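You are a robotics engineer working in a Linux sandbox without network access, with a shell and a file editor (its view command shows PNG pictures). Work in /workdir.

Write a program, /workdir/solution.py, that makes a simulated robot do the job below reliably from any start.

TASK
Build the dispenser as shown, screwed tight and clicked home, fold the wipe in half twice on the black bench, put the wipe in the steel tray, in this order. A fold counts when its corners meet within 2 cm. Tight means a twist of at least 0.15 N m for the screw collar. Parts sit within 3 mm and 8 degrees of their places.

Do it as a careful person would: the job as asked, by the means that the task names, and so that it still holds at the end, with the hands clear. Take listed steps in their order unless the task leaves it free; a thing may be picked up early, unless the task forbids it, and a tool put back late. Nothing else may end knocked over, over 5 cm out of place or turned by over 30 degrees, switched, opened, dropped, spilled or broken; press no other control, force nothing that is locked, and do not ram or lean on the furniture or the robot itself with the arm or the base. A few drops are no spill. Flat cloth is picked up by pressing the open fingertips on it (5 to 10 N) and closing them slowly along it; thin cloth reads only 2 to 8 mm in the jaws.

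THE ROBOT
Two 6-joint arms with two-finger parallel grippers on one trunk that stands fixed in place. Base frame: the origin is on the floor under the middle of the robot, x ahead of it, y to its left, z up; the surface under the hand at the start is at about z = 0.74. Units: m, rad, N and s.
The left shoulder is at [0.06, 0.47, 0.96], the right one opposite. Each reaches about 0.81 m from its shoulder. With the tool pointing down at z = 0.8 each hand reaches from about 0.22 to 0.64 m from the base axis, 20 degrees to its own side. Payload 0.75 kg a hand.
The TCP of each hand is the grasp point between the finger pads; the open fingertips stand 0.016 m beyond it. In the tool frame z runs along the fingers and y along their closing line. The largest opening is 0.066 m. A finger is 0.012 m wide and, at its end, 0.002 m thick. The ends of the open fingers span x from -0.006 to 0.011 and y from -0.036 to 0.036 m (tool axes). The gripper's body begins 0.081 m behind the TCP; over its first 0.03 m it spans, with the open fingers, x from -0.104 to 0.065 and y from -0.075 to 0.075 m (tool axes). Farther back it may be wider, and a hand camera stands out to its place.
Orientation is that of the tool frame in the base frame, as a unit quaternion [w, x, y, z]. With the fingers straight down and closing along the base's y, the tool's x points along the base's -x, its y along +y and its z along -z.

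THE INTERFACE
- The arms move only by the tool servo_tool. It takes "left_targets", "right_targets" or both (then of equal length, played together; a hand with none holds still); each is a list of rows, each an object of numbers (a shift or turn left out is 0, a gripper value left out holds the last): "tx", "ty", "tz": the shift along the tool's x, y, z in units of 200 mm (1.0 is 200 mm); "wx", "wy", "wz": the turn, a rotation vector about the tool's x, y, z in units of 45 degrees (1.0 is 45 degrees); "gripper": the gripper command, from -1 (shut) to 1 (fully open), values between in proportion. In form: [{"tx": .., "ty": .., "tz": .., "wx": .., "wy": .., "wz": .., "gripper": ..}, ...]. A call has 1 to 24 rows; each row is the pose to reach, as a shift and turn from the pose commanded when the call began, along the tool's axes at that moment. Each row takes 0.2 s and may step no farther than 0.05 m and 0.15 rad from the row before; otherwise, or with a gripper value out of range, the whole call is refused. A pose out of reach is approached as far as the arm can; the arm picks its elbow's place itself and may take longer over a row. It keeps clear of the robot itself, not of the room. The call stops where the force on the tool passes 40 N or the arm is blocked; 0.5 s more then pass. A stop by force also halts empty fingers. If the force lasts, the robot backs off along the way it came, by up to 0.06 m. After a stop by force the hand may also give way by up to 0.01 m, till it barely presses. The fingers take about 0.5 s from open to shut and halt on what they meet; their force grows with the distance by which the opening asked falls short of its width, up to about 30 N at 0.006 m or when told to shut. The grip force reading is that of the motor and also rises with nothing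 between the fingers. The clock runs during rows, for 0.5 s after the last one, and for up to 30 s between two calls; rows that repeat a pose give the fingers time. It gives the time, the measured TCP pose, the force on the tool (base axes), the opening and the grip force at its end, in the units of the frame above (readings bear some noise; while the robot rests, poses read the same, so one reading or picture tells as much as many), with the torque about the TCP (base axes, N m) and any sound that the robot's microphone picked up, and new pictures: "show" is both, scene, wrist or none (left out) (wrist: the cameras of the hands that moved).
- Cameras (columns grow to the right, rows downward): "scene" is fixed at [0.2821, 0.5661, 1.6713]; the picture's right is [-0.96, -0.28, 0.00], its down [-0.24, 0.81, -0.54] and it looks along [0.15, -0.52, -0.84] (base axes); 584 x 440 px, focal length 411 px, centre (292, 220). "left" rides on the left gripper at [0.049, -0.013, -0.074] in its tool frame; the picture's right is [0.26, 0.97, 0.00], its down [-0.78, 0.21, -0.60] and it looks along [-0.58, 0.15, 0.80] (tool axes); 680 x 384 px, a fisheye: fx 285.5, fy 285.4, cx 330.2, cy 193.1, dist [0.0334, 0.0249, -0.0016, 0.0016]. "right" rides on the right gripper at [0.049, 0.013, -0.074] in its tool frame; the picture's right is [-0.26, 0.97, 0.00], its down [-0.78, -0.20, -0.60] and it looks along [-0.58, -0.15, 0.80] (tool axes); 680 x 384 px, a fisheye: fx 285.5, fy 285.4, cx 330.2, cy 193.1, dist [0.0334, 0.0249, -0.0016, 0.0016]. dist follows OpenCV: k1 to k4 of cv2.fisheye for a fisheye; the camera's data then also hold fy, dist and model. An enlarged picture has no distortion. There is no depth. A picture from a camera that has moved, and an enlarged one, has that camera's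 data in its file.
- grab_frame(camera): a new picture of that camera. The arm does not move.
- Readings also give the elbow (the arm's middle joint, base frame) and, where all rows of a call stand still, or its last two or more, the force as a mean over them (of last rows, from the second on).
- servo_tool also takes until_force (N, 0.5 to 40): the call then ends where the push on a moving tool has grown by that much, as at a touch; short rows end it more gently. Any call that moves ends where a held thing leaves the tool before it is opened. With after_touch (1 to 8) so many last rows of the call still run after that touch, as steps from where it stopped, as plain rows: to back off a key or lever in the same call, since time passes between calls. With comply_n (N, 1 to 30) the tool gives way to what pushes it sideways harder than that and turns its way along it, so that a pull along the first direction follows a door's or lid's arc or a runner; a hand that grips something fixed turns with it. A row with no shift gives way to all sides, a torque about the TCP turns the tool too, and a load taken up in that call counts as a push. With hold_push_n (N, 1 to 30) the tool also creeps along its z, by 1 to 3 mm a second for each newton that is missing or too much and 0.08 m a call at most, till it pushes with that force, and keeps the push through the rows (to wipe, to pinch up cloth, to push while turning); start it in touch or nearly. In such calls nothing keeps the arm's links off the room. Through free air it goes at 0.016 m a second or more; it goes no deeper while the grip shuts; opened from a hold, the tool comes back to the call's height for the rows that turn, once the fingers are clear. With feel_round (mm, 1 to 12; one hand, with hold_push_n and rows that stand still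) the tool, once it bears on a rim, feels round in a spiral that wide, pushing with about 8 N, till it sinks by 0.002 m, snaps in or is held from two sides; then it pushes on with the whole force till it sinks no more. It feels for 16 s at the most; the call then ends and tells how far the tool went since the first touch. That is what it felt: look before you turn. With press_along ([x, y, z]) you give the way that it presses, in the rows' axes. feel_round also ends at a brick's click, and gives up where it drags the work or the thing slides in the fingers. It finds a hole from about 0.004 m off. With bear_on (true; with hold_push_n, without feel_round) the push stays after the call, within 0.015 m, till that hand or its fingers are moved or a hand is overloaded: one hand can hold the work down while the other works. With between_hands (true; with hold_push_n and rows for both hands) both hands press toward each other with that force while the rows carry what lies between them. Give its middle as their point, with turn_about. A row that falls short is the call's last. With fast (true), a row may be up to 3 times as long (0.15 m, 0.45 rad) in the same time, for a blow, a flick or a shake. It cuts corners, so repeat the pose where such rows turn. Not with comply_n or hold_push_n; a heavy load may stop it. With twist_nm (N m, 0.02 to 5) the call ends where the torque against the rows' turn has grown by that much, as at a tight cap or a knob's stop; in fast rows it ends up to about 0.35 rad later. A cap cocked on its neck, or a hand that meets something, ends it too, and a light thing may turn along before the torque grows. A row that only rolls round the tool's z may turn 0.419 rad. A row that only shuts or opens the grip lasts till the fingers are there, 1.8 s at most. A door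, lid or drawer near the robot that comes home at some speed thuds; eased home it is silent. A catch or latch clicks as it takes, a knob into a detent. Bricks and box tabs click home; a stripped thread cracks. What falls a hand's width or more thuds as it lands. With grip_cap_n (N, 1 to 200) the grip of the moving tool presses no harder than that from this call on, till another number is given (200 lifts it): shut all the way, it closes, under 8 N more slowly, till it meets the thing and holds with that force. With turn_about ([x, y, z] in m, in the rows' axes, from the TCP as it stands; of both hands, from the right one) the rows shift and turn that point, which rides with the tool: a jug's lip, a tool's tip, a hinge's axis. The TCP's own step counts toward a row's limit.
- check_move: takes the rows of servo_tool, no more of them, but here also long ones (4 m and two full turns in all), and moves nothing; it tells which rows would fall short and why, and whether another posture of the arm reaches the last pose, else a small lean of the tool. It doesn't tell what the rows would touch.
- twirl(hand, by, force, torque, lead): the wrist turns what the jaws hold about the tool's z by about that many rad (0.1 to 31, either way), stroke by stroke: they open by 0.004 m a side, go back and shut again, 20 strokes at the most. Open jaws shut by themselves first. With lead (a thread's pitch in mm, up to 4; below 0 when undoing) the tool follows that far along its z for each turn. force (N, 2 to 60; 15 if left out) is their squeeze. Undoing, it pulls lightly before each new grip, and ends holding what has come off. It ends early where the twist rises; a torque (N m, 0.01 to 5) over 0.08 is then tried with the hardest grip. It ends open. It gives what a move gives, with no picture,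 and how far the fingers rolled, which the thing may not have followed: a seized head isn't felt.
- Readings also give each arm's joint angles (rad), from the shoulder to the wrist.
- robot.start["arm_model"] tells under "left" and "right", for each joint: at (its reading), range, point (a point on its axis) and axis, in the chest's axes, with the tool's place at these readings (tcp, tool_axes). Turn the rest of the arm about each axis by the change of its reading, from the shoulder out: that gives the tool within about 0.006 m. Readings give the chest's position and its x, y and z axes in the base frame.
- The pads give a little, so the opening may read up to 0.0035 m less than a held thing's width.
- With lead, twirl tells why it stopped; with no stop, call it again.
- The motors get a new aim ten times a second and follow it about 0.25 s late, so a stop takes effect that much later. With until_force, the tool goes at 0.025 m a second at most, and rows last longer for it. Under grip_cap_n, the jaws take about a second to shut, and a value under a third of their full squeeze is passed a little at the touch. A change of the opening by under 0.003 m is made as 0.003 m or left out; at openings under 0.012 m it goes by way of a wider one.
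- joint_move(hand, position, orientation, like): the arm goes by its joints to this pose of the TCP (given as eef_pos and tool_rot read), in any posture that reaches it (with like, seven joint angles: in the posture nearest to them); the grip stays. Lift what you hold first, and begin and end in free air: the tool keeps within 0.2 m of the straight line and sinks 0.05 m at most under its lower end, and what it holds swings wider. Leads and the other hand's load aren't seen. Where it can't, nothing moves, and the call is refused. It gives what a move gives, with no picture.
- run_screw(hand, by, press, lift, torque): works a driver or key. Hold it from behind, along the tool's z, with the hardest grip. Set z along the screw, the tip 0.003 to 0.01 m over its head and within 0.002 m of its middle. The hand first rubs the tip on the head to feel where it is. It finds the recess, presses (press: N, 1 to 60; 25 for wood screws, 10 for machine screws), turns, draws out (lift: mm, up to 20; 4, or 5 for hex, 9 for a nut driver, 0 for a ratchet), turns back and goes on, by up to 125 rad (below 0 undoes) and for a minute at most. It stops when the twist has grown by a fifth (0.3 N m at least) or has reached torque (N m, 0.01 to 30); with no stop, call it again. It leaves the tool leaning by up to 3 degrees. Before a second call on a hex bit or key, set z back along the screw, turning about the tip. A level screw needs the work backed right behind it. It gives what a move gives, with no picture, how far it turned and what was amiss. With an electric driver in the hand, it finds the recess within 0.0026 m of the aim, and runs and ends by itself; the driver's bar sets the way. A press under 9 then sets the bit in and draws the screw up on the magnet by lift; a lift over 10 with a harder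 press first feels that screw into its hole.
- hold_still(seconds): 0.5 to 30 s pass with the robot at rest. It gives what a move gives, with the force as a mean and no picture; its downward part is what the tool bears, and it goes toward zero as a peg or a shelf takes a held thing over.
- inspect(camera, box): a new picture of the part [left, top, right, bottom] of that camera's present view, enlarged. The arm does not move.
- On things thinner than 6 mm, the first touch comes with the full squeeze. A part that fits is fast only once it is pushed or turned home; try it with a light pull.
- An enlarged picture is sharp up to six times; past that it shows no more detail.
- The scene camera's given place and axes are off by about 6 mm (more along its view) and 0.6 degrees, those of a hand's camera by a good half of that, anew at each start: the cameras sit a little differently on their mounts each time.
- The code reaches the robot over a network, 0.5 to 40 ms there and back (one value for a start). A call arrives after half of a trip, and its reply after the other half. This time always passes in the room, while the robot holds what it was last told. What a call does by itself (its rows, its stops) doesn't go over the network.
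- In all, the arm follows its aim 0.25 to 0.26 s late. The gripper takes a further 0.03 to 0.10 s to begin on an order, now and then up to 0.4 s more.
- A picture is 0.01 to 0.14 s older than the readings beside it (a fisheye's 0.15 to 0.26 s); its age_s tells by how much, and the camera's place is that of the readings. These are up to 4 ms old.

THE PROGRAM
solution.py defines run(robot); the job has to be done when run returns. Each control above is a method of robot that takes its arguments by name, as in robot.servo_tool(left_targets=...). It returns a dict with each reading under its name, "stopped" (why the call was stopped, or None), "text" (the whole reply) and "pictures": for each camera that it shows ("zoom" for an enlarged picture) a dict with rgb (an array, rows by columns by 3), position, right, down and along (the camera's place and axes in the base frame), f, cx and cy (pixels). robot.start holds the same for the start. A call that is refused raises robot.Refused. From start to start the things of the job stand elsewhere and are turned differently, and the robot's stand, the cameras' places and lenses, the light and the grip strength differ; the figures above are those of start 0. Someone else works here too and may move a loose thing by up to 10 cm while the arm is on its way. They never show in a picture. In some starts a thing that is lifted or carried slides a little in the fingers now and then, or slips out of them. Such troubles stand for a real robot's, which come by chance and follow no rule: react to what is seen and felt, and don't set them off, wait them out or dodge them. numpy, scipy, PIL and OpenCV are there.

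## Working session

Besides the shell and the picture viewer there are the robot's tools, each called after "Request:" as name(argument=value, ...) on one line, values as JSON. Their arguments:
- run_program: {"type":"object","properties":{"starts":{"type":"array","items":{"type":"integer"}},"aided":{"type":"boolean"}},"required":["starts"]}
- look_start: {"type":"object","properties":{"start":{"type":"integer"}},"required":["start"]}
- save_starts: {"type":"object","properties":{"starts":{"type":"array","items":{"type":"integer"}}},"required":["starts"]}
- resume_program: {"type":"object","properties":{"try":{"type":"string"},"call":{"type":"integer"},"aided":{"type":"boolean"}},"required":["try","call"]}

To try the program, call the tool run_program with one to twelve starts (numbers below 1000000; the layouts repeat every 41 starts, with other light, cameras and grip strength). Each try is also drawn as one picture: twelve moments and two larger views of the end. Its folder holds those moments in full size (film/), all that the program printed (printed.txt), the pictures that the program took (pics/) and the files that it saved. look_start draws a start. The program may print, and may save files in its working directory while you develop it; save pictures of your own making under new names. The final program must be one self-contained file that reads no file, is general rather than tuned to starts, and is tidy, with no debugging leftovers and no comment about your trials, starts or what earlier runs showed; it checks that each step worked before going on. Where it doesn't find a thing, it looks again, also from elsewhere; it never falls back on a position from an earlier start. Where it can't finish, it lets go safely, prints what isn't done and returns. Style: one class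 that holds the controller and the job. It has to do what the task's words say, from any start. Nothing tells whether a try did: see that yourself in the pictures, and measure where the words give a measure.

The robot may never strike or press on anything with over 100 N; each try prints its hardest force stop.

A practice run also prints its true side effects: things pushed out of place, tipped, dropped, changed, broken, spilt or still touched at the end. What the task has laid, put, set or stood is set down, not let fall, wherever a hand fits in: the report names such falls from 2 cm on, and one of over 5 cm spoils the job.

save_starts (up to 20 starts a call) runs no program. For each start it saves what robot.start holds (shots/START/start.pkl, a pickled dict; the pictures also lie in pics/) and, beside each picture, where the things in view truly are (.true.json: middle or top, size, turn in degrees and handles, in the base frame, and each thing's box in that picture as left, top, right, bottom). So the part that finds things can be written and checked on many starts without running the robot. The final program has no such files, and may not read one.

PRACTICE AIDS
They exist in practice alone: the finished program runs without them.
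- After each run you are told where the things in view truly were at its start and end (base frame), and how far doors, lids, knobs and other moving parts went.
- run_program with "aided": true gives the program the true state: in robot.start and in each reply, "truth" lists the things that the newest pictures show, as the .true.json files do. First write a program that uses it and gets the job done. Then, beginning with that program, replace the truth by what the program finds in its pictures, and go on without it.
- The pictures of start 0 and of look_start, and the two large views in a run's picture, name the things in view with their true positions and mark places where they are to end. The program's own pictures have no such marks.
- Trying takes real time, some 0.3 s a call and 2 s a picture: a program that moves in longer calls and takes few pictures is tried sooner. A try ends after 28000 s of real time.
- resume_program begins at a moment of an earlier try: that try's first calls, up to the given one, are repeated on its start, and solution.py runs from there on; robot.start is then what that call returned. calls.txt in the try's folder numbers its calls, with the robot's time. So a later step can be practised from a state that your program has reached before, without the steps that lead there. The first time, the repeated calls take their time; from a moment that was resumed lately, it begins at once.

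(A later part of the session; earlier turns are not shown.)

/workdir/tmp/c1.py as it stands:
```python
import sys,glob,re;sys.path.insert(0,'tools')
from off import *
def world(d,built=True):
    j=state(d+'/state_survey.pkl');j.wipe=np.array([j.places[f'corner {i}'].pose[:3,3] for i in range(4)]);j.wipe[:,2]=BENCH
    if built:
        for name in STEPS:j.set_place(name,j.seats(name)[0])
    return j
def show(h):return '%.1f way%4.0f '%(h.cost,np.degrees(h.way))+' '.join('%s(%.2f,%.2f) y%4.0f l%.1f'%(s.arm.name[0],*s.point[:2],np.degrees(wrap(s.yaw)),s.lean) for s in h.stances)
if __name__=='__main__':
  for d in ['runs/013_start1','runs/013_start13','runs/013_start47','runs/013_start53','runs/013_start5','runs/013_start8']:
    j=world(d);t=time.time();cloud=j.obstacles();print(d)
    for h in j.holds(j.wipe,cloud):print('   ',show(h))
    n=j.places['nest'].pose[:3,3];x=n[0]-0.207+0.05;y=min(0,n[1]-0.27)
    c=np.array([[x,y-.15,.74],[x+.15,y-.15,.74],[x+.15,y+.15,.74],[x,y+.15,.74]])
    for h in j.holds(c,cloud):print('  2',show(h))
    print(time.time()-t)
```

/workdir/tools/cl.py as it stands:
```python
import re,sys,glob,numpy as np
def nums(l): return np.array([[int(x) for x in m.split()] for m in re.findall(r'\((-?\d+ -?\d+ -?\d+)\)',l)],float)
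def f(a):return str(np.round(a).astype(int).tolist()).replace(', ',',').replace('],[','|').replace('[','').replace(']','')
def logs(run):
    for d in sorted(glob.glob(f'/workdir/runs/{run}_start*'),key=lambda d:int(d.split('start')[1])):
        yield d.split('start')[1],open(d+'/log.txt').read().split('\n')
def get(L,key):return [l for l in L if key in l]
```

```bash
cd /workdir && cat src/40_survey.py && sed -n 1,470p src/60_build.py | head -250
```

```text
    # ------------------------------------------------------------------ finding things

    def chart(self, view, origin, cell, counts, height):
        """The picture laid onto a level grid (rows along x), and how well each cell is seen; counts divide by 4."""
        coarse = np.moveaxis(np.mgrid[:counts[0] // 4, :counts[1] // 4], 0, 2) * 4 + 1.5
        points = np.dstack([origin + coarse * cell, np.full(coarse.shape[:2], height)])
        seen = self.in_sight(view, points.reshape(-1, 3)).reshape(points.shape[:2])
        weight = seen * np.clip(3 * unit(view.pose[:3, 3] - points)[..., 2] - 1.2, 0, 1)
        table = cv2.resize(np.dstack([self.project(view, points), seen, weight]).astype(np.float32), None, fx=4, fy=4)
        image = cv2.remap(view.rgb, table[..., :2].copy(), None, cv2.INTER_LINEAR, borderMode=cv2.BORDER_REPLICATE)
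        return image, table[..., 3] * (table[..., 2] > 0.7)

    def slopes(self, views, form, origin, cell, counts, height):
        """Mean over the views of the direction in which the shape's colour, or the brightness, falls off."""
        total, weights = 0, 0.4 * (len(views) > 1) + 1e-3
        width = form.blur / cell
        for view in views:
            image, weight = self.chart(view, origin, cell, counts, height)
            field = self.tint(image, form.hue) if form.hue else 0.6 * np.log(image.mean(2) + 20)
            seen = (weight > 0).astype(np.float32)
            field = cv2.GaussianBlur(field * seen, (0, 0), width) / (cv2.GaussianBlur(seen, (0, 0), width) + 1e-6)
            slope = -np.dstack(np.gradient(field)) * width * 2.5
            total += slope * (weight / (norm(slope) + 0.15))[..., None]
            weights += weight[..., None]
        return (total / weights).astype(np.float32)

    def candidates(self, form, views, centre, reach, yaws=None, count=1):
        """The likeliest resting poses of a shape within reach (along x and y) of a centre, each with its score."""
        cell = max(0.0015, form.blur / 1.3)
        counts = 4 * np.ceil((np.broadcast_to(reach, 2) + 1.3 * form.size) / (2 * cell)).astype(int)
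        origin = np.asarray(centre)[:2] - (counts - 1) * cell / 2
        if yaws is None:
            yaws = np.arange(0, 2 * np.pi / form.sides, 3 * cell / form.size) if form.sides else [0.0]
        fields = {height: self.slopes(views, form, origin, cell, counts, BENCH + height)
                  for height in {loop[0, 2] for loop, _ in form.marks}}
        half = int(max(norm(loop[:, :2]).max() for loop, _ in form.marks) / cell) + 2
        samples = [(*resample(loop, cell / 2), sign) for loop, sign in form.marks]
        scores = []
        for yaw in yaws:
            kernels = {height: np.zeros((2 * half + 1, 2 * half + 1, 2), np.float32) for height in fields}
            for (loop, _), (points, tangents, sign) in zip(form.marks, samples):
                R = turn(Z * yaw)[:2]
                cells = np.round(points @ R.T / cell).astype(int) + half
                np.add.at(kernels[loop[0, 2]], tuple(cells.T), sign * np.cross(tangents, Z) @ R.T)
            scores.append(sum(cv2.filter2D(fields[height][..., i], -1, kernel[..., i], borderType=cv2.BORDER_CONSTANT)
                              for height, kernel in kernels.items() for i in (0, 1)))
        best = np.max(scores, axis=0) / sum(len(points) for points, _, _ in samples)
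        peaks = np.argwhere(best == ndimage.maximum_filter(best, half))
        peaks = peaks[np.all(np.abs(peaks - (counts - 1) / 2) * cell <= reach, axis=1)]
        found = []
        for i, k in sorted(peaks, key=lambda peak: -best[tuple(peak)])[:count]:
            yaw = yaws[np.argmax([score[i, k] for score in scores])]
            found.append(Record(score=best[i, k], pose=pose([*origin + [i * cell, k * cell], BENCH], turn(Z * yaw)) @ form.rest))
        return found

    # ------------------------------------------------------------------ calibration

    def set_place(self, name, T, form=None, spread=(1, 1, 0.0003, 0.002, 0.002, 1)):
        """Take a thing to stand at a new place, known so well beforehand."""
        self.places[name] = Record(form=form or FORMS[name], pose=T, guess=T, spread=np.array(spread, float))
        return self.places[name]

    def others(self, *names):
        """Shapes and poses of the things that may hide the named ones."""
        return [(place.form, place.pose) for name, place in self.places.items() if name not in names + ('wipe',)]

    def note_sighting(self, view, place, T, firmness, pull=np.zeros(6)):
        """Keep the pose at which a view shows a thing, and how firmly it shows that, in the camera's frame."""
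        axes = np.kron(np.eye(2), view.pose[:3, :3])
        loosen = np.linalg.inv(np.eye(6) + firmness * np.square([0.0004] * 3 + [0.01] * 3))
        self.sightings.append(Record(arm=view.arm, q=view.q, place=place, pose=inverse(view.pose) @ T,
                                     firmness=axes.T @ loosen @ firmness @ axes, pull=axes.T @ loosen @ pull))

    def note_bearing(self, view, place, T):
        ray = unit(apply(T, place.form.middle) - view.pose[:3, 3])
        self.note_sighting(view, place, T, np.pad(np.eye(3) - np.outer(ray, ray), (0, 3)) / place.form.blur ** 2)

    def calibrate(self, leniencies=(4, 3)):
        """Adjust the arms' errors and the things' places till all sightings agree as well as they can."""
        places = list({id(sighting.place): sighting.place for sighting in self.sightings}.values())
        n = len(ARM_ERRORS)
        slots = {id(arm): np.arange(n) + n * i for i, arm in enumerate(self.arms)}
        slots.update({id(place): np.arange(6) + 2 * n + 6 * i for i, place in enumerate(places)})
        for leniency in leniencies:
            prior = 1 / np.concatenate([ARM_ERRORS] * 2 + [place.spread for place in places]) ** 2
            matrix = np.diag(prior)
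            vector = -prior * np.concatenate([arm.errors for arm in self.arms]
                                             + [offset(place.guess, place.pose, place.form.middle) for place in places])
            cameras = {}
            for sighting in self.sightings:
                arm, place = sighting.arm, sighting.place
                if id(sighting.q) not in cameras:
                    camera = self.camera(arm, sighting.q)
                    nudged = [self.camera(arm, sighting.q, arm.errors + nudge) for nudge in 1e-4 * np.eye(n)]
                    cameras[id(sighting.q)] = camera, 1e4 * np.array([offset(camera, T) for T in nudged])
                camera, sway = cameras[id(sighting.q)]
                lever = apply(place.pose, place.form.middle) - camera[:3, 3]
                moved = np.c_[sway[:, :3] + np.cross(sway[:, 3:], lever), sway[:, 3:]]
                effect = np.kron(np.eye(2), camera[:3, :3].T) @ np.c_[-moved.T, np.eye(6)]
                miss = offset(sighting.pose, inverse(camera) @ place.pose, place.form.middle)
                sighting.misfit = np.sqrt(abs(miss @ sighting.firmness @ miss))
                weight = 1 / (1 + (sighting.misfit / leniency) ** 2)
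                index = np.r_[slots[id(arm)], slots[id(place)]]
                matrix[np.ix_(index, index)] += weight * effect.T @ sighting.firmness @ effect
                vector[index] += weight * effect.T @ (sighting.pull - sighting.firmness @ miss)
            step = np.linalg.solve(matrix, vector)
            for arm in self.arms:
                arm.errors += step[slots[id(arm)]]
            for place in places:
                shift, rotation = step[slots[id(place)]].reshape(2, 3)
                place.pose = shifted(turned(place.pose, rotation, apply(place.pose, place.form.middle)), shift)

    def recalibrate(self, views, leniencies):
        self.calibrate(leniencies)
        for view in views:
            view.pose = self.camera(view.arm, view.q)

    def rough_calibration(self, views):
        """Calibrate on what stands out in single pictures: the coloured parts and the wipe's corners."""
        for name in ('bottle', 'collar', 'sleeve', 'cover'):
            hits = [(view, hit) for view in views if view.arm is self.left
                    for hit in self.candidates(FORMS[name], [view], *PARTS_AREA) if hit.score > 0.5]
            groups = [[(view, hit) for view, hit in hits if norm((hit.pose - one.pose)[:3, 3]) < 0.06] for _, one in hits]
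            group = max(groups, key=lambda members: sum(hit.score for _, hit in members), default=[])
            if len(group) > 1:
                place = self.set_place(name, pose(group[0][1].pose[:3, 3]))
                for view, hit in group:
                    self.note_bearing(view, place, pose(hit.pose[:3, 3]))
        wipe = self.candidates(FORMS['wipe'], [view for view in views if view.arm is self.right], *WIPE_AREA)[0]
        for i in range(4):
            guess = wipe.pose @ turned(pose((-0.152, -0.152, 0)), Z * i * np.pi / 2, np.zeros(3))
            place = self.set_place(f'corner {i}', guess, FORMS['corner'])
            for view in views:
                for hit in self.candidates(place.form, [view], guess[:3, 3], 0.05, azimuth(guess[:, 0]) + np.arange(-2, 3) * 0.12):
                    if hit.score > 0.45:
                        self.note_bearing(view, place, hit.pose)
        self.recalibrate(views, (30, 10, 4, 2, 2))

    def locate(self, name, views, area):
        """Find a thing at rest in the area; tells whether the views bear it out."""
        form = FORMS[name]
        spread = (0.01, 0.01, 0.002, 0.03, 0.03, 0.1) if name == 'pump' else (0.01, 0.01, 0.0003, 0.002, 0.002, 0.1)
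        others = self.others(name)
        best = Record(merit=0.75, pose=None)
        for hit in self.candidates(form, views, *area, count=4):
            middle = apply(hit.pose, form.middle)
            if 2 * hit.score + 0.9 > best.merit and not any(depth_in(other, T, middle) > -0.004 for other, T in others):
                fit = self.fit(views, form, hit.pose, spread, others=others)
                merit = 2 * hit.score + fit.support * fit.count / (fit.count + 60)
                if merit > best.merit:
                    best = Record(merit=merit, guess=hit.pose, pose=fit.pose)
        if best.pose is not None:
            self.set_place(name, best.guess, spread=(1, 1, *spread[2:5], 1)).pose = best.pose
        self.note('locate', name, best.merit, best.pose is not None and best.pose[:3, 3])  # dev
        return best.pose is not None

    def fine_calibration(self, views):
        """Calibrate on the edges of all that has been located."""
        self.sightings = []
        for view in views:
            for name, place in self.places.items():
                if name not in ('leaflet', 'tray') and self.in_sight(view, apply(place.pose, [place.form.middle]))[0]:
                    fit = self.fit([view], place.form, place.pose, [0.003] * 3 + [0.01] * 3, others=self.others(name))
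                    if fit.support > 0.55 and fit.count > 30:
                        self.note_sighting(view, place, fit.pose, 0.1 * fit.firmness, 0.1 * fit.pull)
        self.recalibrate(views, (8, 4, 3))

    def tour(self, arm, stations):
        """Pictures from a number of stations over the bench."""
        views = []
        for *position, yaw, lean, toward in stations:
            self.travel(arm, pose(position, downward(yaw, lean, toward)), OPENING)
            views.append(self.look(arm))
        return views

    def survey(self):
        """Calibrate both arms and find everything on the bench."""
        left, right = self.arms
        self.park(right)
        near = self.tour(left, STATIONS['left'])
        self.park(left)
        far = self.tour(right, STATIONS['right'])
        self.park(right)
        self.interpret(near, far)

    def interpret(self, near, far):
        self.rough_calibration(near + far)
        self.locate('leaflet', near + far, LEAFLET_AREA)
        for group in (('bottle', 'collar', 'sleeve', 'cover'), ('stand', 'nest', 'dish', 'pump')):
            for name in group:
                self.places.pop(name, None)
                self.locate(name, near, PARTS_AREA)
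            self.fine_calibration(near + far)
        self.locate('tray', far, TRAY_AREA)
        self.ground = faces(np.array([place.pose[:2, 3] for name, place in self.places.items() if name in (*STEPS, 'nest', 'stand')]))

    def park(self, arm):
        self.travel(arm, pose((0.35, arm.shoulder[1], 0.98), downward(0)), OPENING)

    # ------------------------------------------------------------------ close looks

    def hiders(self, arm, name, tool):
        """What may hide a thing from the hand at this pose; the parts on which it is stacked don't."""
        middle = apply(self.places[name].pose, self.places[name].form.middle)
        gaps = {other: middle - apply(place.pose, place.form.middle) for other, place in self.places.items()}
        below = [other for other, gap in gaps.items() if norm(gap[:2]) < 0.012 and gap[2] > 0 and other != 'nest']
        return self.others(name, *below) + ([(arm.held.form, tool @ arm.held.pose)] if arm.held else [])

    def sight(self, arm, name, reach=0.012):
        """Take an enlarged look at a thing; gives its pose as seen from here, or None if it isn't at its place."""
        place = self.places[name]
        view = self.look(arm, apply(place.pose, place.form.corners))
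        others = self.hiders(arm, name, self.tool(arm))
        start = self.search(view, place.form, [place.pose], reach, others)
        spread = np.minimum(np.hypot(place.spread, [0, 0, 0.001, 0.003, 0.003, 0]), [0.01] * 3 + [0.1] * 3)
        fit = self.fit([view], place.form, place.pose, spread, start, others=others)
        self.trace('sight ' + name, view, place.form, fit, place.pose, others)  # dev
        if fit.support < 0.45:
            return None
        seen = inverse(view.pose) @ fit.pose
        if norm(offset(place.pose, fit.pose, place.form.middle)[:3]) > 0.004:
            place = self.renew_place(name, fit.pose)
        self.note_sighting(view, place, fit.pose, 0.1 * fit.firmness, 0.1 * fit.pull)
        self.recalibrate([view], (6, 3))
        return view.pose @ seen

    def renew_place(self, name, T=None):
        """A thing has been stirred or moved, so that earlier sightings no longer tell where it is."""
        place = self.places[name]
        T = place.pose if T is None else T
        return self.set_place(name, shifted(T, Z * (place.guess - T)[2, 3]), place.form, place.spread)

    def viewpoint(self, arm, name, poses):
        """The tool pose from which most of a thing is seen from near by, past the fingers and what they hold."""
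        place, cloud = self.places[name], self.obstacles()

        def merit(T):
            views = [self.imagine(arm, shifted(T, 0.004 * heading(side))) for side in (0, 2.1, 4.2)]
            others = self.hiders(arm, name, T)
            count = min(len(self.edges(view, place.form, place.pose, others, count=40).points) for view in views)
            return (np.log(count + 1) - 3 * norm(apply(place.pose, place.form.middle) - T[:3, 3])
                    - 200 * max(0, 0.010 - self.clearance(arm, T, arm.width, cloud, arm.held))
                    - 10 * max(0, self.strain(arm, T) - 0.9))

        return max(poses, key=merit)

    def visit(self, arm, name, rotation):
        """Go and look at a thing, with the tool's axes as given."""
        place = self.places[name]
        top = apply(place.pose, place.form.middle)
        top[2] = apply(place.pose, place.form.corners)[:, 2].max()
        spots = [(x, y, z) for z in (0.045, 0.08, 0.12) for y in (-0.004, -0.035) for x in (0.002, 0.022)]
        if arm.width < OPENING - 0.004:
            self.jaws(arm, OPENING)
        self.travel(arm, self.viewpoint(arm, name, [pose(top - rotation @ spot, rotation) for spot in spots]))
        return self.sight(arm, name)

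    def check_held(self, arm):
        """Measure how the part sits in the fingers; tells whether it could be made out."""
        held = arm.held
        view = self.look(arm, apply(self.tool(arm) @ held.pose, held.form.corners))
        tool = self.tool(arm, view.q)
        guess, pivot = tool @ held.pose, apply(tool, PAD)
        best = Record(support=0.45, pose=None)
        for spin in (0, -0.1, 0.1, -0.2, 0.2, -0.3, 0.3) if held.form.sides > 1 else (0,):
            for tilt in (0, -0.2, 0.2, -0.4, 0.4):
                if best.support < 0.8:
                    spun = turned(guess, guess[:3, 2] * spin)
                    tries = [turned(spun, tool[:3, 1] * (tilt + more), pivot) for more in (0, -0.07, 0.07)]
                    start = self.search(view, held.form, tries, 0.01)
                    fit = self.fit([view], held.form, guess, (0.004, 0.002, 0.004, 0.05, 0.15, 0.1), start, tool[:3, :3])
                    best = max(best, fit, key=lambda each: each.support)
        self.trace('held ' + held.name, view, held.form, fit if best.pose is None else best, guess)  # dev
        if best.pose is not None:
            held.pose = inverse(tool) @ best.pose
        return best.pose is not None

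    # ------------------------------------------------------------------ things gone astray

    def lose(self, name, reason, last=None):
        """Give up a thing's place and with it the present attempt."""
        place = self.places.pop(name, None)
        self.missing[name] = place.pose[:3, 3] if last is None else last
        raise Mishap(f'the {name} {reason}')

    def check_grip(self, arm, reply):
        """End the attempt if the held part has left the fingers."""
        if arm.held and (arm.width < arm.held.span - 0.004 or 'left the tool' in str(reply['stopped'])):
            name, last = arm.held.name, self.tool(arm)[:3, 3]
            self.probe(name, 'slipped')  # dev
            self.let_go(arm, arm.held.opening)
            self.lose(name, 'slipped out of the fingers', last)

    def find(self, name):
        """Look for a thing round the spot where it was last, then over all that side of the bench."""
        arm, views = self.left, []
        if name in self.missing:
            way = (self.missing[name] - arm.shoulder)[:2]
            spot = arm.shoulder[:2] + unit(way) * np.clip(norm(way) - 0.02, 0.3, 0.54)
            lean = np.clip((norm(way) - 0.42) * 2.2, 0.1, 0.6)
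            views = self.tour(arm, [(*spot + 0.05 * side * heading(azimuth(way) + np.pi / 2)[:2], 0.9,
                                     azimuth(way) + 0.8 * side, lean, azimuth(way)) for side in (-1, 0, 1)])
            if self.locate(name, views, (self.missing[name], 0.14)):
                return
        if not self.locate(name, views + self.tour(arm, STATIONS['left']), PARTS_AREA):
            raise Mishap(f'the {name} is nowhere to be seen')

    def persist(self, step, *arguments, attempts=6):
        """Try a step till it works."""
        for attempt in range(1, attempts + 1):
            try:
                return step(*arguments)
            except Mishap as mishap:
                self.note('MISHAP', mishap)  # dev
                if attempt == attempts:
                    raise Unfinished(mishap) from None
                print(f'Trying again: {mishap}.')

    # ------------------------------------------------------------------ handling parts

    def rise(self, arm, height):
        self.move(arm, shifted(self.tool(arm), Z * height), speed=0.015, free=False)

    def lower(self, arm, goal, heights):
        """Sink through these heights over a pose; gives the height reached, or that at which the hand is held up."""
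        for height in heights:
            self.move(arm, shifted(goal, Z * height), speed=0.006, free=False, steady=True)
            reached = offset(goal, self.tool(arm), PAD)[2]
            self.note('lower', height, offset(goal, self.tool(arm), PAD)[:3], arm.force[2])  # dev
            if reached > height + 0.005:
                break
        return reached

    def pick(self, arm, name, plan):
        """Take a part off the bench by the planned grasp."""
        source, point = self.places[name].pose, plan.point
        self.note('plan', name, plan.cost, plan.pitch, self.joints(arm, plan.start), self.joints(arm, plan.end))  # dev
        seen = self.visit(arm, name, plan.start[:3, :3])
        if seen is None:
            self.lose(name, 'has been moved')
        shift = offset(source, seen, point)[:3]
        if norm(shift) > 0.007:
            raise Mishap(f'the {name} has been moved')
        goal = self.off_bench(shifted(turned(plan.start, swing(source[:3, 2], seen[:3, 2]), apply(source, point)), shift),
                              plan.opening)
        self.travel(arm, shifted(goal, Z * 0.028), plan.opening)
        if self.lower(arm, goal, (0.012, 0)) < 0.005:
            self.settle(arm, goal, PAD, 0.0018)
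            self.jaws(arm, 0, grip_cap_n=200)
        self.note('gripped', arm.width, offset(goal, self.tool(arm), PAD))  # dev
        if abs(arm.width - plan.span) > 0.0035:
            self.let_go(arm, plan.opening)
            self.lose(name, 'was not between the fingers')
        arm.held = Record(name=name, form=self.places.pop(name).form, pose=inverse(self.tool(arm)) @ seen,
                          span=plan.span, opening=plan.opening, source=goal)
        arm.held.pose[1, 3] -= apply(arm.held.pose, point)[1]
        self.rise(arm, 0.03 + STEPS[name].clear * (seen[2, 3] > BENCH + 0.06))

    def let_go(self, arm, opening):
        """Stop pushing, open the jaws and draw the hand clear."""
        arm.held = None
        self.ease(arm)
        self.jaws(arm, opening)
        self.rise(arm, 0.035)

    def free_spots(self, arm, name):
        """The two roomiest spots, within easy reach, on the part of the bench where the parts stood."""
        grid = np.mgrid[0.25:0.7:0.02, -0.1:0.7:0.02].reshape(2, -1).T
        grid = grid[(np.c_[grid, np.ones(len(grid))] @ self.ground.T).max(1) < -0.01]
        corners = np.array([self.places[f'corner {i}'].pose[:3, 3] for i in range(4)])
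        cloud = np.vstack([self.obstacles(name), resample(corners, 0.02)[0]])
        room = np.minimum(cKDTree(cloud[:, :2]).query(grid)[0], 0.12)
        merit = room - 0.25 * np.abs(norm(grid - arm.shoulder[:2]) - 0.42)
        first = grid[merit.argmax()]
        second = grid[(merit - (norm(grid - first) < 0.08)).argmax()]
        return [np.r_[first, BENCH], np.r_[second, BENCH]]

    def resting_poses(self, name, spot, yaws):
        """Poses in which a part lies on a spot of the bench, with room round it."""
        form, near = FORMS[name], cKDTree(self.obstacles(name)[:, :2])
        centred = shifted(form.rest, -apply(form.rest, form.middle) * [1, 1, 0])
        poses = [pose(spot, turn(Z * yaw)) @ centred @ pose(rotation=turn(Z * roll))
                 for yaw in yaws for roll in ((0, np.pi) if name == 'pump' else (0,))]
        return [T for T in poses if near.query(apply(T, form.skin)[:, :2])[0].min() > 0.02]

    def set_down(self, arm, goal):
        """Put the held part on the bench with the tool at about this pose."""
        held = arm.held
        self.travel(arm, shifted(goal, Z * 0.03))
        self.check_held(arm)
        goal = shifted(goal, Z * (BENCH - apply(goal @ held.pose, held.form.corners)[:, 2].min()))
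        self.lower(arm, self.off_bench(goal, arm.width), (0.01, -0.001))
        part = self.tool(arm) @ held.pose
        self.let_go(arm, held.opening)
        yaw = azimuth(part[:, 2 if held.name == 'pump' else 0])
        self.set_place(held.name, pose([*part[:2, 3], BENCH], turn(Z * yaw)) @ held.form.rest)

    def put_aside(self, arm):
        """Set the held part down where there is room."""
        held, cloud = arm.held, self.obstacles()
        poses = [target @ inverse(held.pose) for spot in self.free_spots(arm, held.name)
                 for target in self.resting_poses(held.name, spot, np.arange(12) * np.pi / 6)] + [held.source]
        self.set_down(arm, min(poses, key=lambda T: min(self.effort(arm, self.off_bench(T, held.opening), held.opening, cloud, 0.04), 50)
                               + norm((T - held.source)[:3, 3])))

    def shift_part(self, arm, name, limit):
        """Move a part to where it is easier to take, if the grasp then costs less than the limit; tells whether it has."""
        yaws = np.arange(12) * np.pi / 6
        stops = [self.resting_poses(name, spot, group) for spot in self.free_spots(arm, name)
                 for group in (yaws[:, None] if name == 'pump' else [yaws])]
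        onward = [(plan.cost, targets) for targets in stops if targets and (plan := self.plan_fitting(arm, name, targets[0]))]
        limit = min([limit] + [cost + 0.6 for cost, _ in onward])
        targets = [target for cost, group in onward if cost < limit for target in group]
        plans = [self.plan_transfer(arm, name, grip, self.places[name].pose, targets, 0.04, 0) for grip in GRIPS[name]]
        plan = min(filter(None, plans), key=lambda plan: plan.cost + 20 * norm(plan.point), default=None)
        if plan:
            self.pick(arm, name, plan)
            self.set_down(arm, plan.end)
        return plan is not None

    # ------------------------------------------------------------------ the dispenser

    def level(self, name):
        """Height of a part's origin when it has been put in its place."""
        if name == 'nest':
            return BENCH
        step = STEPS['pump' if name == 'stem' else name]
        return self.level(step.onto) + step.seat

    def seats(self, name):
        """The poses in which a part may end."""
        nest = self.places['nest'].pose
        turns = azimuth(nest[:, 0]) + np.linspace(0, 2 * np.pi, 4 if name == 'bottle' else 24, endpoint=False)
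        return [pose([*nest[:2, 3], self.level(name)], turn(Z * angle)) for angle in turns]

    def plan_fitting(self, arm, name, source=None):
        source = self.places[name].pose if source is None else source
        return self.plan_transfer(arm, name, GRIPS[name][0], source, self.seats(name), STEPS[name].clear + 0.016, 1.5)

    def awkward_parts(self, arm):
        """The parts that will be hard or impossible to get at when their turn has come, each with its cost."""
        present, costs = dict(self.places), {}
        for name in STEPS:
            plan = self.plan_fitting(arm, name)
            costs[name] = plan.cost if plan else np.inf
            self.set_place(name, self.seats(name)[0])
        self.places = present
        return {name: cost for name, cost in costs.items() if cost > AWKWARD}
```

```bash
cd /workdir && sed -n 250,470p src/60_build.py; cat dev/asm1.py
```

```text
        return {name: cost for name, cost in costs.items() if cost > AWKWARD}

    def lay_out(self):
        """Make sure of all the parts, and fetch forward those that the dispenser would stand in the way of."""
        for name in ('nest', *STEPS):
            if name not in self.places:
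                self.find(name)
        for _ in STEPS:
            if not any(self.shift_part(self.left, name, cost - 2) for name, cost in self.awkward_parts(self.left).items()):
                break

    def tool_for(self, arm, rotation, origin, yaw=None):
        """The tool pose, with axes near these, that holds the part upright at this place."""
        part = rotation @ arm.held.pose[:3, :3]
        part = turn(swing(part[:, 2], Z)) @ part
        if yaw is not None:
            part = turn(Z * wrap(yaw - azimuth(part[:, 0]), np.pi / 2)) @ part
        return pose(origin, part) @ inverse(arm.held.pose)

    def line_up(self, arm, rotation):
        """Look at the work and at the held part from close by; gives the tool pose that seats the part, or None."""
        name = arm.held.name
        step, place = STEPS[name], self.places[STEPS[name].onto]
        yaw = azimuth(place.pose[:, 0]) if name == 'bottle' else None
        above = self.tool_for(arm, rotation, place.pose[:3, 3] + Z * (step.seat + step.clear + 0.016), yaw)
        asides = [Z * 0] + [far * heading(side) for far in (0.018, 0.032, 0.05) for side in np.arange(8) * np.pi / 4]
        self.travel(arm, self.viewpoint(arm, step.onto, [shifted(above, aside) for aside in asides]))
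        base = self.sight(arm, step.onto, 0.008)
        base = place.pose if base is None else base
        if not self.check_held(arm):
            return None
        top = apply(base, Z * place.form.corners[:, 2].max())
        return self.tool_for(arm, rotation, np.r_[top[:2], base[2, 3] + step.seat], yaw)

    def enter(self, arm, goal):
        """Ease the held part past the edge on which it may catch; tells whether it has got past."""
        step = STEPS[arm.held.name]
        nose = apply(arm.held.pose, Z * arm.held.form.corners[:, 2].min())
        slant = self.slant(arm, apply(goal, nose) + Z * step.rim)
        ready = shifted(goal, Z * step.rim - slant * 0.004)
        self.move(arm, ready, speed=0.008, relax=True)
        self.settle(arm, ready, nose, step.play / 3)
        self.before = offset(ready, self.tool(arm), nose)[:3]  # dev
        for _ in range(3):
            depth = step.rim - offset(goal, self.tool(arm), nose)[2]
            if depth < 0.004:
                self.nudge(arm, nose, slant * max(0.0045 - depth, 0.003))
        depth = step.rim - offset(goal, self.tool(arm), nose)[2]
        self.after = offset(shifted(goal, Z * step.rim + slant * depth), self.tool(arm), nose)[:3], depth  # dev
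        self.note('entered', depth * 1000, self.before + slant * self.before[2], self.after[0], arm.force[2])  # dev
        if depth > 0.0025 and step.floor:
            return self.check_held(arm) and (self.tool(arm) @ arm.held.pose)[2, 2] > np.cos(0.07)
        return depth > 0.0025

    def insert(self, arm, rotation):
        """Bring the held part down onto its seat, lifting it and lining it up anew if it catches."""
        name = arm.held.name
        step = STEPS[name]
        for attempt in range(14):
            goal = self.line_up(arm, turn(Z * 0.13 * np.sin(2 * attempt)) @ rotation)
            if goal is None:
                break
            goal = shifted(goal, heading(2.4 * attempt) * 0.0005 * np.sqrt(max(0, attempt - 2)))
            above = shifted(goal, Z * (step.clear + 0.014))
            self.travel(arm, above)
            if self.enter(arm, goal) and self.lower(arm, goal, np.arange(-0.002, step.rim - 0.008, 0.015)[::-1]) < 0.0045:
                return goal
            self.probe(name, 'caught')  # dev
            self.move(arm, above, speed=0.008, free=False)
            self.stir()
        self.put_aside(arm)
        raise Mishap(f'the {name} would not go on')

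    def stir(self):
        """The bottle is loose in the nest: after a touch, all that is built may stand a little differently."""
        for name in self.built:
            self.renew_place('stem' if name == 'pump' else name)

    def push_home(self, arm, name, goal):
        """Press a push fit till it snaps: first in the grip, then with the fingertips on its middle."""
        held, rotation = arm.held, goal[:3, :3]
        for force in (10, 17):
            if 'snap' not in self.sounds:
                self.press(arm, held.pose[:3, 3], force)
                self.note('press', force, offset(goal, self.tool(arm), PAD), arm.force)  # dev
                self.probe(name, 'pressed')  # dev
        top = apply(self.tool(arm) @ held.pose, Z * STEPS[name].floor)
        self.let_go(arm, held.opening)
        if 'snap' not in self.sounds:
            self.jaws(arm, 0)
            touch = pose(top - rotation @ TIP, rotation)
            self.move(arm, shifted(touch, Z * 0.012), speed=0.01, relax=True)
            self.settle(arm, shifted(touch, Z * 0.012), TIP, 0.001)
            self.lower(arm, touch, (0.003, -0.003))
            for force in (18, 25, 31):
                if 'snap' not in self.sounds:
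                    self.press(arm, TIP, force)
                    self.note('press top', force, offset(touch, self.tool(arm), TIP), arm.force)  # dev
                    self.probe(name, 'pressed')  # dev
            self.ease(arm)
            self.rise(arm, 0.03)

    def fit_part(self, name):
        """Put the next part in its place and see that it is there."""
        arm, step = self.left, STEPS[name]
        for needed in (step.onto, name):
            if needed not in self.places:
                self.find(needed)
        for last_chance in (False, True):
            plan = self.plan_fitting(arm, name)
            if last_chance or (plan and plan.cost < AWKWARD) or not self.shift_part(arm, name, plan.cost - 2 if plan else np.inf):
                break
        if not plan:
            self.lose(name, "can't be reached where it is")
        self.pick(arm, name, plan)
        self.sounds = ''
        goal = self.insert(arm, plan.end[:3, :3])
        part = self.tool(arm) @ arm.held.pose
        if step.floor:
            self.push_home(arm, name, goal)
        else:
            self.let_go(arm, plan.opening)
        self.stir()
        height = self.level(name)
        self.set_place(name, pose([*part[:2, 3], height], turn(Z * azimuth(part[:, 0]))), spread=(1, 1, 0.004, 0.05, 0.05, 1))
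        seen = self.visit(arm, name, self.easy_rotation(arm, part[:3, 3]))
        self.probe(name, 'done')  # dev
        if step.floor:
            if 'snap' not in self.sounds:
                raise Mishap(f'the {name} has not snapped home')
        elif seen is None:
            self.lose(name, 'has not stayed in its place')
        elif seen[2, 3] > height + 0.005 or seen[2, 2] < np.cos(0.13):
            raise Mishap(f'the {name} is not right down')
        part = self.places.pop(name).pose
        self.set_place('stem' if name == 'pump' else name, pose([*part[:2, 3], height], turn(Z * azimuth(part[:, 0]))),
                       spread=(1, 1, 0.002 if name == 'collar' else 0.0005, 0.006, 0.006, 1))
        self.built.append(name)

    def easy_rotation(self, arm, point):
        """Tool axes that suit the arm over a point, with the wrist rolled about as it is now."""
        way = (point - arm.shoulder)[:2]
        return downward(azimuth(way) - np.clip(arm.q[5], -2.3, 2.3), np.clip((norm(way) - 0.42) * 2.4, -0.3, 0.6), azimuth(way))

    def plan_stroke(self, arm):
        """The longest stroke round the collar that the arm has room for: its first tool axes and its angle."""
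        centre, cloud = self.places['collar'].pose[:3, 3] + Z * 0.0055, self.obstacles('collar', 'bottle')
        first, best = azimuth(centre - arm.shoulder) + 2.7, (0.0, None)
        for pitch in (0, 0.2, 0.35, 0.5, 0.65):
            rotations = [turn(Z * (first - 0.1 * i)) @ downward(0, pitch) for i in range(55)]
            poses = [pose(centre - R @ HUB, R) for R in rotations]
            usable = [max(self.strain(arm, T), self.strain(arm, shifted(T, Z * 0.03)) - 0.2) < 0.75
                      and self.clearance(arm, T, OPENING, cloud) > 0.004 for T in poses]
            for run, in ndimage.find_objects(ndimage.label(usable)[0]):
                angle = 0.1 * (run.stop - run.start - 1)
                if angle > 1.15 * best[0]:
                    best = (angle, rotations[run.start])
        if best[0] < 0.3:
            raise Unfinished('the arm has no room to turn the collar')
        return best

    def stroke(self, arm, angle, rotation):
        """Turn the collar on with a light grip and, where it stops, tighten it; tells whether it is tight."""
        seen = self.visit(arm, 'collar', rotation)
        centre = (self.places['collar'].pose if seen is None else seen)[:3, 3] + Z * 0.0055
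        goal = pose(centre - rotation @ HUB, rotation)
        self.travel(arm, shifted(goal, Z * 0.025))
        self.move(arm, goal, 0.056, speed=0.01, relax=True)
        self.settle(arm, goal, HUB, 0.001)
        self.jaws(arm, 0, grip_cap_n=12)
        if abs(arm.width - GRIPS['collar'][0][1]) > 0.004:
            self.let_go(arm, 0.056)
            raise Mishap('the collar was not between the fingers')
        start, load = self.tool(arm), self.loading(arm, HUB, force=3)
        angles = np.linspace(0, angle, int(angle / 0.1) + 2)[1:]
        path = [self.joints(arm, shifted(turned(goal, -Z * a, centre), -Z * LEAD * a)) + load for a in angles]
        reply = self.drive([(arm, path, None)], free=False, steady=rotation[2, 2] < -0.999, twist_nm=0.18)
        done = wrap(-turn_vector(self.tool(arm)[:3, :3] @ start[:3, :3].T)[2] - 2.8) + 2.8
        self.note('turn', angle, rotation[2, 2], done, offset(goal, self.tool(arm), HUB)[:3], arm.force, arm.torque[2])  # dev
        self.probe('collar', 'turn')  # dev
        tight = False
        if reply['stopped']:
            self.jaws(arm, 0, grip_cap_n=200)
            for _ in range(10):
                if not tight:
                    self.press(arm, HUB, 3, twist=0.55)
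                    self.note('tighten', offset(goal, self.tool(arm), HUB), arm.force, arm.torque[2])  # dev
                    tight = arm.torque[2] > 0.42
            self.probe('collar', 'tight')  # dev
        self.let_go(arm, 0.056)
        place = self.places['collar']
        place.guess[2, 3] = max(place.guess[2, 3] - LEAD * done, self.level('pump') + COLLAR_HOME)
        self.stir()
        return tight

    def screw_collar(self):
        """Screw the collar down stroke by stroke, and see that it is tight only once it is right down."""
        arm = self.left
        angle, rotation = self.plan_stroke(arm)
        if not any(self.stroke(arm, angle, rotation) for _ in range(int(16 / angle) + 2)):
            raise Mishap('the collar does not get tight')
        seen = self.visit(arm, 'collar', self.easy_rotation(arm, self.places['collar'].pose[:3, 3]))
        self.probe('collar', 'screwed')  # dev
        if seen is None or seen[2, 3] > self.level('pump') + COLLAR_HOME + 0.0035:
            raise Mishap('the collar has jammed before it was down')

    def build_dispenser(self):
        self.persist(self.lay_out)
        for name in STEPS:
            self.persist(self.fit_part, name)
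            if name == 'collar':
                self.persist(self.screw_collar, attempts=3)
            self.save(name)  # dev

    def note(self, *words): pass  # dev
    def trace(self, *words): pass  # dev
    def probe(self, *words): pass  # dev
def run(robot):
    j=Dev(robot)
    try:
        j.survey();j.note('errors',j.left.errors,j.right.errors);j.save('survey')
        j.build_dispenser();j.park(j.left)
    except Exception:j.note(traceback.format_exc());print(traceback.format_exc()[-200:])
```

```bash
cd /workdir && for s in 0 3 5 9 18 7 8 10 12 4 15 2; do echo "== $s"; grep -h "OUTLINE\|PLAN" runs/028_start$s/log.txt | cut -c1-150; done; cat tmp/c2.py; cat tools/ed.py
```

```text
== 0
4 8s PLAN 11.0367 ((525 145 0) (311 -69 0) (413 -172 0) (628 43 0))
70 127s OUTLINE ((505 229 0) (323 -27 0) (451 -111 0) (620 164 0))
70 127s PLAN 545.4676
125 202s OUTLINE ((440 160 0) (578 91 0) (487 -66 0) (335 0 0))
125 202s PLAN 1.4925
== 3
4 8s PLAN 11.2837 ((524 149 0) (310 -65 0) (412 -168 0) (627 47 0))
71 135s OUTLINE ((478 177 0) (299 -59 0) (404 -153 0) (606 93 0))
71 135s PLAN 10.9696
148 239s OUTLINE ((452 163 0) (573 74 0) (464 -65 0) (340 53 0))
148 239s PLAN 103.2532
== 5
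4 8s PLAN 12.7591 ((526 169 0) (312 -45 0) (415 -148 0) (629 67 0))
55 105s OUTLINE ((497 176 0) (295 -52 0) (396 -152 0) (609 86 0))
55 105s PLAN 152.3582
132 217s OUTLINE ((469 132 0) (610 38 0) (508 -85 0) (370 13 0))
132 217s PLAN 102.3725
== 9
4 7s PLAN 12.5862 ((526 187 0) (312 -27 0) (414 -129 0) (628 85 0))
69 124s OUTLINE ((468 181 0) (224 -1 0) (309 -124 0) (563 64 0))
69 124s PLAN 987.6027
    p=j.plan_second_fold(j.wipe,1500);j.note('PLAN',p.cost);j.fold(p)
== 18
4 8s PLAN 13.6053 ((527 167 0) (312 -48 0) (415 -150 0) (629 64 0))
75 139s OUTLINE ((490 194 0) (290 -32 0) (397 -136 0) (610 102 0))
75 139s PLAN 191.2754
147 246s OUTLINE ((405 151 0) (548 86 0) (474 -51 0) (333 20 0))
147 246s PLAN 2.3513
== 7
4 8s PLAN 11.4466 ((515 128 0) (301 -86 0) (403 -189 0) (617 26 0))
53 104s OUTLINE ((506 140 0) (287 -67 0) (382 -175 0) (614 42 0))
53 104s PLAN 9.2462
132 216s OUTLINE ((540 134 0) (592 -12 0) (440 -61 0) (389 93 0))
132 216s PLAN 5.0828
== 8
4 8s PLAN 15.8799 ((528 170 0) (314 -44 0) (417 -147 0) (631 67 0))
72 130s OUTLINE ((488 243 0) (337 -17 0) (463 -99 0) (647 207 0))
72 130s PLAN 1233.4501
    p=j.plan_second_fold(j.wipe,1500);j.note('PLAN',p.cost);j.fold(p)
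== 10
4 7s PLAN 13.0332 ((524 185 0) (309 -29 0) (412 -132 0) (626 83 0))
74 137s OUTLINE ((493 187 0) (291 -38 0) (398 -144 0) (612 97 0))
74 137s PLAN 154.8571
147 243s OUTLINE ((472 151 0) (610 84 0) (535 -57 0) (393 18 0))
147 243s PLAN 133.8783
== 12
4 8s PLAN 16.4936 ((416 -149 0) (631 66 0) (528 168 0) (314 -46 0))
69 126s OUTLINE ((392 -175 0) (626 13 0) (531 132 0) (298 -70 0))
69 126s PLAN 190.3457
    p=j.plan_second_fold(j.wipe,1500);j.note('PLAN',p.cost);j.fold(p)
== 4
4 8s PLAN 11.1760 ((525 152 0) (311 -62 0) (413 -165 0) (628 50 0))
71 128s OUTLINE ((482 228 0) (331 -30 0) (448 -112 0) (619 161 0))
71 128s PLAN 350.8140
122 194s OUTLINE ((308 80 0) (542 121 0) (535 -10 0) (345 -46 0))
122 194s PLAN 0.5646
== 15
4 8s PLAN 11.5701 ((530 142 0) (316 -72 0) (418 -175 0) (632 39 0))
75 140s OUTLINE ((487 156 0) (295 -70 0) (389 -171 0) (604 62 0))
75 140s PLAN 187.8281
156 261s OUTLINE ((404 141 0) (549 63 0) (466 -90 0) (336 -4 0))
156 261s PLAN 1.3911
== 2
4 8s PLAN 12.9568 ((546 131 0) (331 -84 0) (434 -186 0) (648 28 0))
55 107s OUTLINE ((521 143 0) (304 -66 0) (402 -173 0) (629 48 0))
55 107s PLAN 9.7475
131 224s OUTLINE ((501 110 0) (602 -2 0) (477 -105 0) (380 17 0))
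131 224s PLAN 2.7491
import sys;sys.path.insert(0,'tmp')
from c1 import *
def st(r,s,C):return '(%.2f,%.2f) y%.0f l%s c%.1f'%(*s.point[:2],np.degrees(s.yaw),np.linalg.solve(C[:3,:3],s.lean)[:2].round(2).tolist(),s.cost)
def showp(j,p):
    if p.cost>=100:return print('   none')
    for r in p.routes:print('   %.1f'%p.cost,r.arm.name[0],st(r,j.pinching(r),r.source),'->',st(r,j.passing(r,r.style.lay[-1]),r.target),'->',st(r,j.passing(r,r.style.close[-1]),r.target),[round(float(j.passing(r,s).cost),1) for s in r.style.lay+r.style.close])
if __name__=='__main__':
 print(len(HAND_PROBES))
 for d in sys.argv[1:]:
    j=world('runs/'+d);t=time.time();j.map_room();print(d,'%.1fs'%(time.time()-t))
    p=j.plan_first_fold(j.wipe);showp(j,p);print('%.0fs'%(time.time()-t))
    if p.cost>=100:continue
    p=j.plan_second_fold(p.result);showp(j,p)
    p=j.plan_laying(p.result);showp(j,p)
def sub(f,a,b):
    f='/workdir/'+f;s=open(f).read();assert s.count(a)==1,(f,a,s.count(a));open(f,'w').write(s.replace(a,b))
def method(f,name,text):
    """replace a whole method (or delete it if text is empty)"""
    import re
    f='/workdir/'+f;s=open(f).read()
    m=re.search(r'(    @staticmethod\n)?    def %s\(.*?(?=\n    def |\n    @|\n    # -----|\Z)'%name,s,re.S);assert m,name
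    t=text.strip('\n')
    open(f,'w').write(s[:m.start()]+t+'\n'+s[m.end():] if t else s[:m.start()-1]+s[m.end():])
```

```bash
cd /workdir && cat tmp/e2.py; for s in 18 7 10 2; do echo "== $s"; awk '/GAPS fold2/{f=1} f' runs/028_start$s/log.txt | grep "WIPE\|GAPS\|TIPS\|stance" | cut -c1-170; done; ls runs/028_start7/*.jpg | tail -15
```

```text
import sys,re;sys.path.insert(0,'tools')
from cl import *
import numpy as np
LIST=[0,3,5,9,18,7,8,10,12,4,15,2]
for run in sys.argv[1:]:
  D=dict(logs(run))
  for s in LIST:
    L=D.get(str(s));o=get(L,'OUTLINE') if L else []
    if len(o)<2:continue
    P=lambda l:np.array([[int(x) for x in g.split()] for g in re.findall(r'\((-?\d+ -?\d+ -?\d+)\)',l)],float)
    O1=P(o[0])[:4];O=P(o[1])[:4];own=P(get(L,'WIPE fold2')[0])[:4]
    C,M,Oo,N=O;y=(Oo-N)/np.linalg.norm(Oo-N);x=np.array([y[1],-y[0],0]);x*=np.sign(x@(C-N))
    r=lambda p:(int((p-N)@x),int((p-N)@y),int(p[2]))
    print(run,s,'half',[int(np.linalg.norm(O1[i]-O1[(i+1)%4])) for i in range(4)],'ON',int(np.linalg.norm(Oo-N)),'M',r(M)[:2],'corners',[r(p) for p in own])
== 18
147 246s GAPS fold2 (5 10 6 14 17 21)
148 251s stance right [ 0.406 -0.011  0.74 ] yaw -15.1122 lean -0.1934 cost 1.7416 seen None
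152 256s TIPS set ((345 469 227) (407 -8 5)) WIDTH 66.0 45.9
153 259s TIPS shut ((345 469 227) (416 14 6)) WIDTH 66.0 8.9
154 260s TIPS held ((345 469 227) (416 16 33)) WIDTH 66.0 8.3
155 260s WIPE held ((402 156 2) (399 153 6) (394 146 5) (416 151 1)) 0.7850 0.2400 #44
155 260s stances ((0.0000 0 0 0)) ((0.0000 0 0 0))
156 265s TIPS mid ((345 469 227) (412 -227 59)) WIDTH 66.0 8.6
157 265s WIPE mid ((329 -110 2) (330 -112 5) (328 -130 5) (343 -109 1)) 0.8270 0.2300 {} #45
157 265s stances ((0.0000 0 0 0)) ((0.0000 0 0 0))
158 269s TIPS down ((345 469 227) (414 -337 16)) WIDTH 66.0 8.6
159 269s WIPE down ((328 -207 7) (330 -211 13) (326 -230 10) (341 -206 5)) 0.7860 0.2600 {} #46
160 270s TIPS open ((345 469 227) (413 -337 15)) WIDTH 66.0 20.5
161 270s WIPE open ((328 -207 7) (330 -210 13) (326 -229 10) (341 -206 5)) 0.7720 0.2600 #47
162 272s TIPS laid ((345 469 227) (411 -338 64)) WIDTH 66.0 20.5
163 272s WIPE laid ((328 -207 7) (330 -210 13) (326 -229 10) (341 -206 5)) 0.7720 0.2700 #48
165 275s WIPE tray ((328 -207 7) (330 -210 13) (326 -229 10) (341 -206 5)) 0.7720 0.2700 {} #49
165 275s GAPS tray (7 22 20 13 14 28)
== 7
132 216s GAPS fold2 (17 24 12 14 17 28)
133 221s stance right [0.431 0.017 0.74 ] yaw -83.0242 lean 0.4167 cost 1.7215 seen None
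141 231s TIPS set ((334 472 228) (421 18 5)) WIDTH 66.1 46.0
142 234s TIPS shut ((334 472 228) (442 24 5)) WIDTH 66.1 5.7
143 235s TIPS held ((334 472 228) (446 22 32)) WIDTH 66.1 2.3
144 235s WIPE held ((553 124 8) (542 114 16) (528 120 15) (553 111 1)) 0.7850 0.2400 #40
144 235s stances ((0.0000 0 0 0)) ((0.0000 0 0 0))
146 242s TIPS mid ((333 471 227) (460 -278 57)) WIDTH 66.1 2.3
147 242s WIPE mid ((415 -144 8) (421 -154 10) (410 -167 12) (426 -149 1)) 0.8290 0.2200 {} #41
147 242s stances ((0.0000 0 0 0)) ((0.0000 0 0 0))
148 245s TIPS down ((333 471 227) (460 -387 16)) WIDTH 66.1 2.3
149 245s WIPE down ((399 -247 15) (408 -258 19) (396 -274 15) (411 -247 6)) 0.7900 0.2400 {} #42
150 247s TIPS open ((333 471 227) (459 -388 15)) WIDTH 66.1 20.1
151 247s WIPE open ((400 -246 15) (408 -257 19) (395 -274 15) (412 -246 6)) 0.7740 0.2600 #43
152 249s TIPS laid ((333 471 227) (456 -388 63)) WIDTH 66.1 20.1
153 249s WIPE laid ((400 -246 15) (408 -257 19) (395 -275 15) (412 -246 6)) 0.7740 0.2700 #44
155 251s WIPE tray ((400 -246 15) (408 -257 19) (395 -275 15) (412 -246 6)) 0.7740 0.2700 {} #45
155 251s GAPS tray (14 29 23 15 17 35)
== 10
147 243s GAPS fold2 (14 15 9 11 11 16)
149 251s stance right [ 0.47  -0.013  0.74 ] yaw 163.6819 lean -0.3591 cost 132.2900 seen None
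160 266s TIPS set ((343 466 226) (466 -13 3)) WIDTH 65.5 45.4
161 268s TIPS shut ((343 466 226) (472 8 3)) WIDTH 65.5 8.2
162 270s TIPS held ((343 466 226) (471 9 32)) WIDTH 65.5 7.7
163 270s WIPE held ((455 143 2) (466 147 11) (456 140 15) (467 141 1)) 0.7930 0.2400 #44
163 270s stances ((0.0000 180 0 0)) ((0.0000 180 0 0))
164 275s TIPS mid ((343 466 226) (411 -226 61)) WIDTH 65.5 7.7
165 275s WIPE mid ((322 -126 1) (330 -118 7) (319 -138 14) (334 -121 1)) 0.8410 0.2200 {} #45
165 275s stances ((0.0000 180 0 0)) ((0.1000 180 -15 0))
166 278s TIPS down ((343 466 226) (414 -336 15)) WIDTH 65.5 7.9
167 278s WIPE down ((328 -217 6) (335 -214 14) (318 -241 13) (338 -212 5)) 0.7960 0.2500 {} #46
168 279s TIPS open ((343 466 226) (413 -337 15)) WIDTH 65.5 19.9
169 279s WIPE open ((328 -217 6) (335 -213 13) (317 -239 13) (338 -212 5)) 0.7730 0.2700 #47
170 282s TIPS laid ((343 466 226) (411 -330 66)) WIDTH 65.5 19.9
171 282s WIPE laid ((328 -217 6) (335 -213 13) (317 -238 12) (338 -212 5)) 0.7710 0.2800 #48
174 289s WIPE tray ((328 -217 6) (335 -213 13) (317 -238 12) (338 -212 5)) 0.7710 0.2800 {} #49
174 289s GAPS tray (11 24 31 11 9 34)
== 2
131 224s GAPS fold2 (16 30 17 13 17 34)
132 228s stance right [ 0.434 -0.044  0.74 ] yaw -51.3229 lean 0.1061 cost 1.1427 seen None
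137 234s TIPS set ((346 473 228) (434 -40 2)) WIDTH 65.9 46.1
138 237s TIPS shut ((346 473 228) (452 -28 2)) WIDTH 65.9 4.5
139 239s TIPS held ((346 473 228) (454 -28 28)) WIDTH 65.9 4.2
140 239s WIPE held ((509 112 7) (498 93 8) (486 88 19) (517 102 1)) 0.7810 0.2500 #40
140 239s stances ((0.0000 0 0 0)) ((0.0000 0 0 0))
141 244s TIPS mid ((346 473 228) (508 -278 55)) WIDTH 65.9 3.9
142 244s WIPE mid ((438 -143 6) (444 -169 5) (440 -177 15) (450 -144 1)) 0.8110 0.2400 {} #41
142 244s stances ((0.0000 0 0 0)) ((0.0000 0 0 0))
143 247s TIPS down ((346 473 228) (509 -388 13)) WIDTH 65.9 3.9
144 247s WIPE down ((436 -240 11) (444 -268 8) (439 -280 20) (450 -239 5)) 0.7720 0.2700 {} #42
145 249s TIPS open ((346 473 228) (509 -387 13)) WIDTH 65.9 19.9
146 249s WIPE open ((437 -239 11) (444 -268 8) (438 -280 20) (450 -239 5)) 0.7690 0.2800 #43
147 251s TIPS laid ((346 473 228) (507 -388 60)) WIDTH 65.9 19.9
148 251s WIPE laid ((437 -239 11) (444 -268 8) (438 -280 20) (450 -239 5)) 0.7690 0.2800 #44
150 254s WIPE tray ((437 -239 11) (444 -268 8) (438 -280 20) (450 -239 5)) 0.7690 0.2800 {} #45
150 254s GAPS tray (30 42 18 14 30 45)
runs/028_start7/t31_open.jpg
runs/028_start7/t32_laid.jpg
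runs/028_start7/t33_laid.jpg
runs/028_start7/t34_iron0.jpg
runs/028_start7/t35_iron1.jpg
runs/028_start7/t36_iron1.jpg
runs/028_start7/t37_iron2.jpg
runs/028_start7/t38_wipe.jpg
runs/028_start7/t39_fold2.jpg
runs/028_start7/t40_held.jpg
runs/028_start7/t41_mid.jpg
runs/028_start7/t42_down.jpg
runs/028_start7/t43_open.jpg
runs/028_start7/t44_laid.jpg
runs/028_start7/t45_tray.jpg
```

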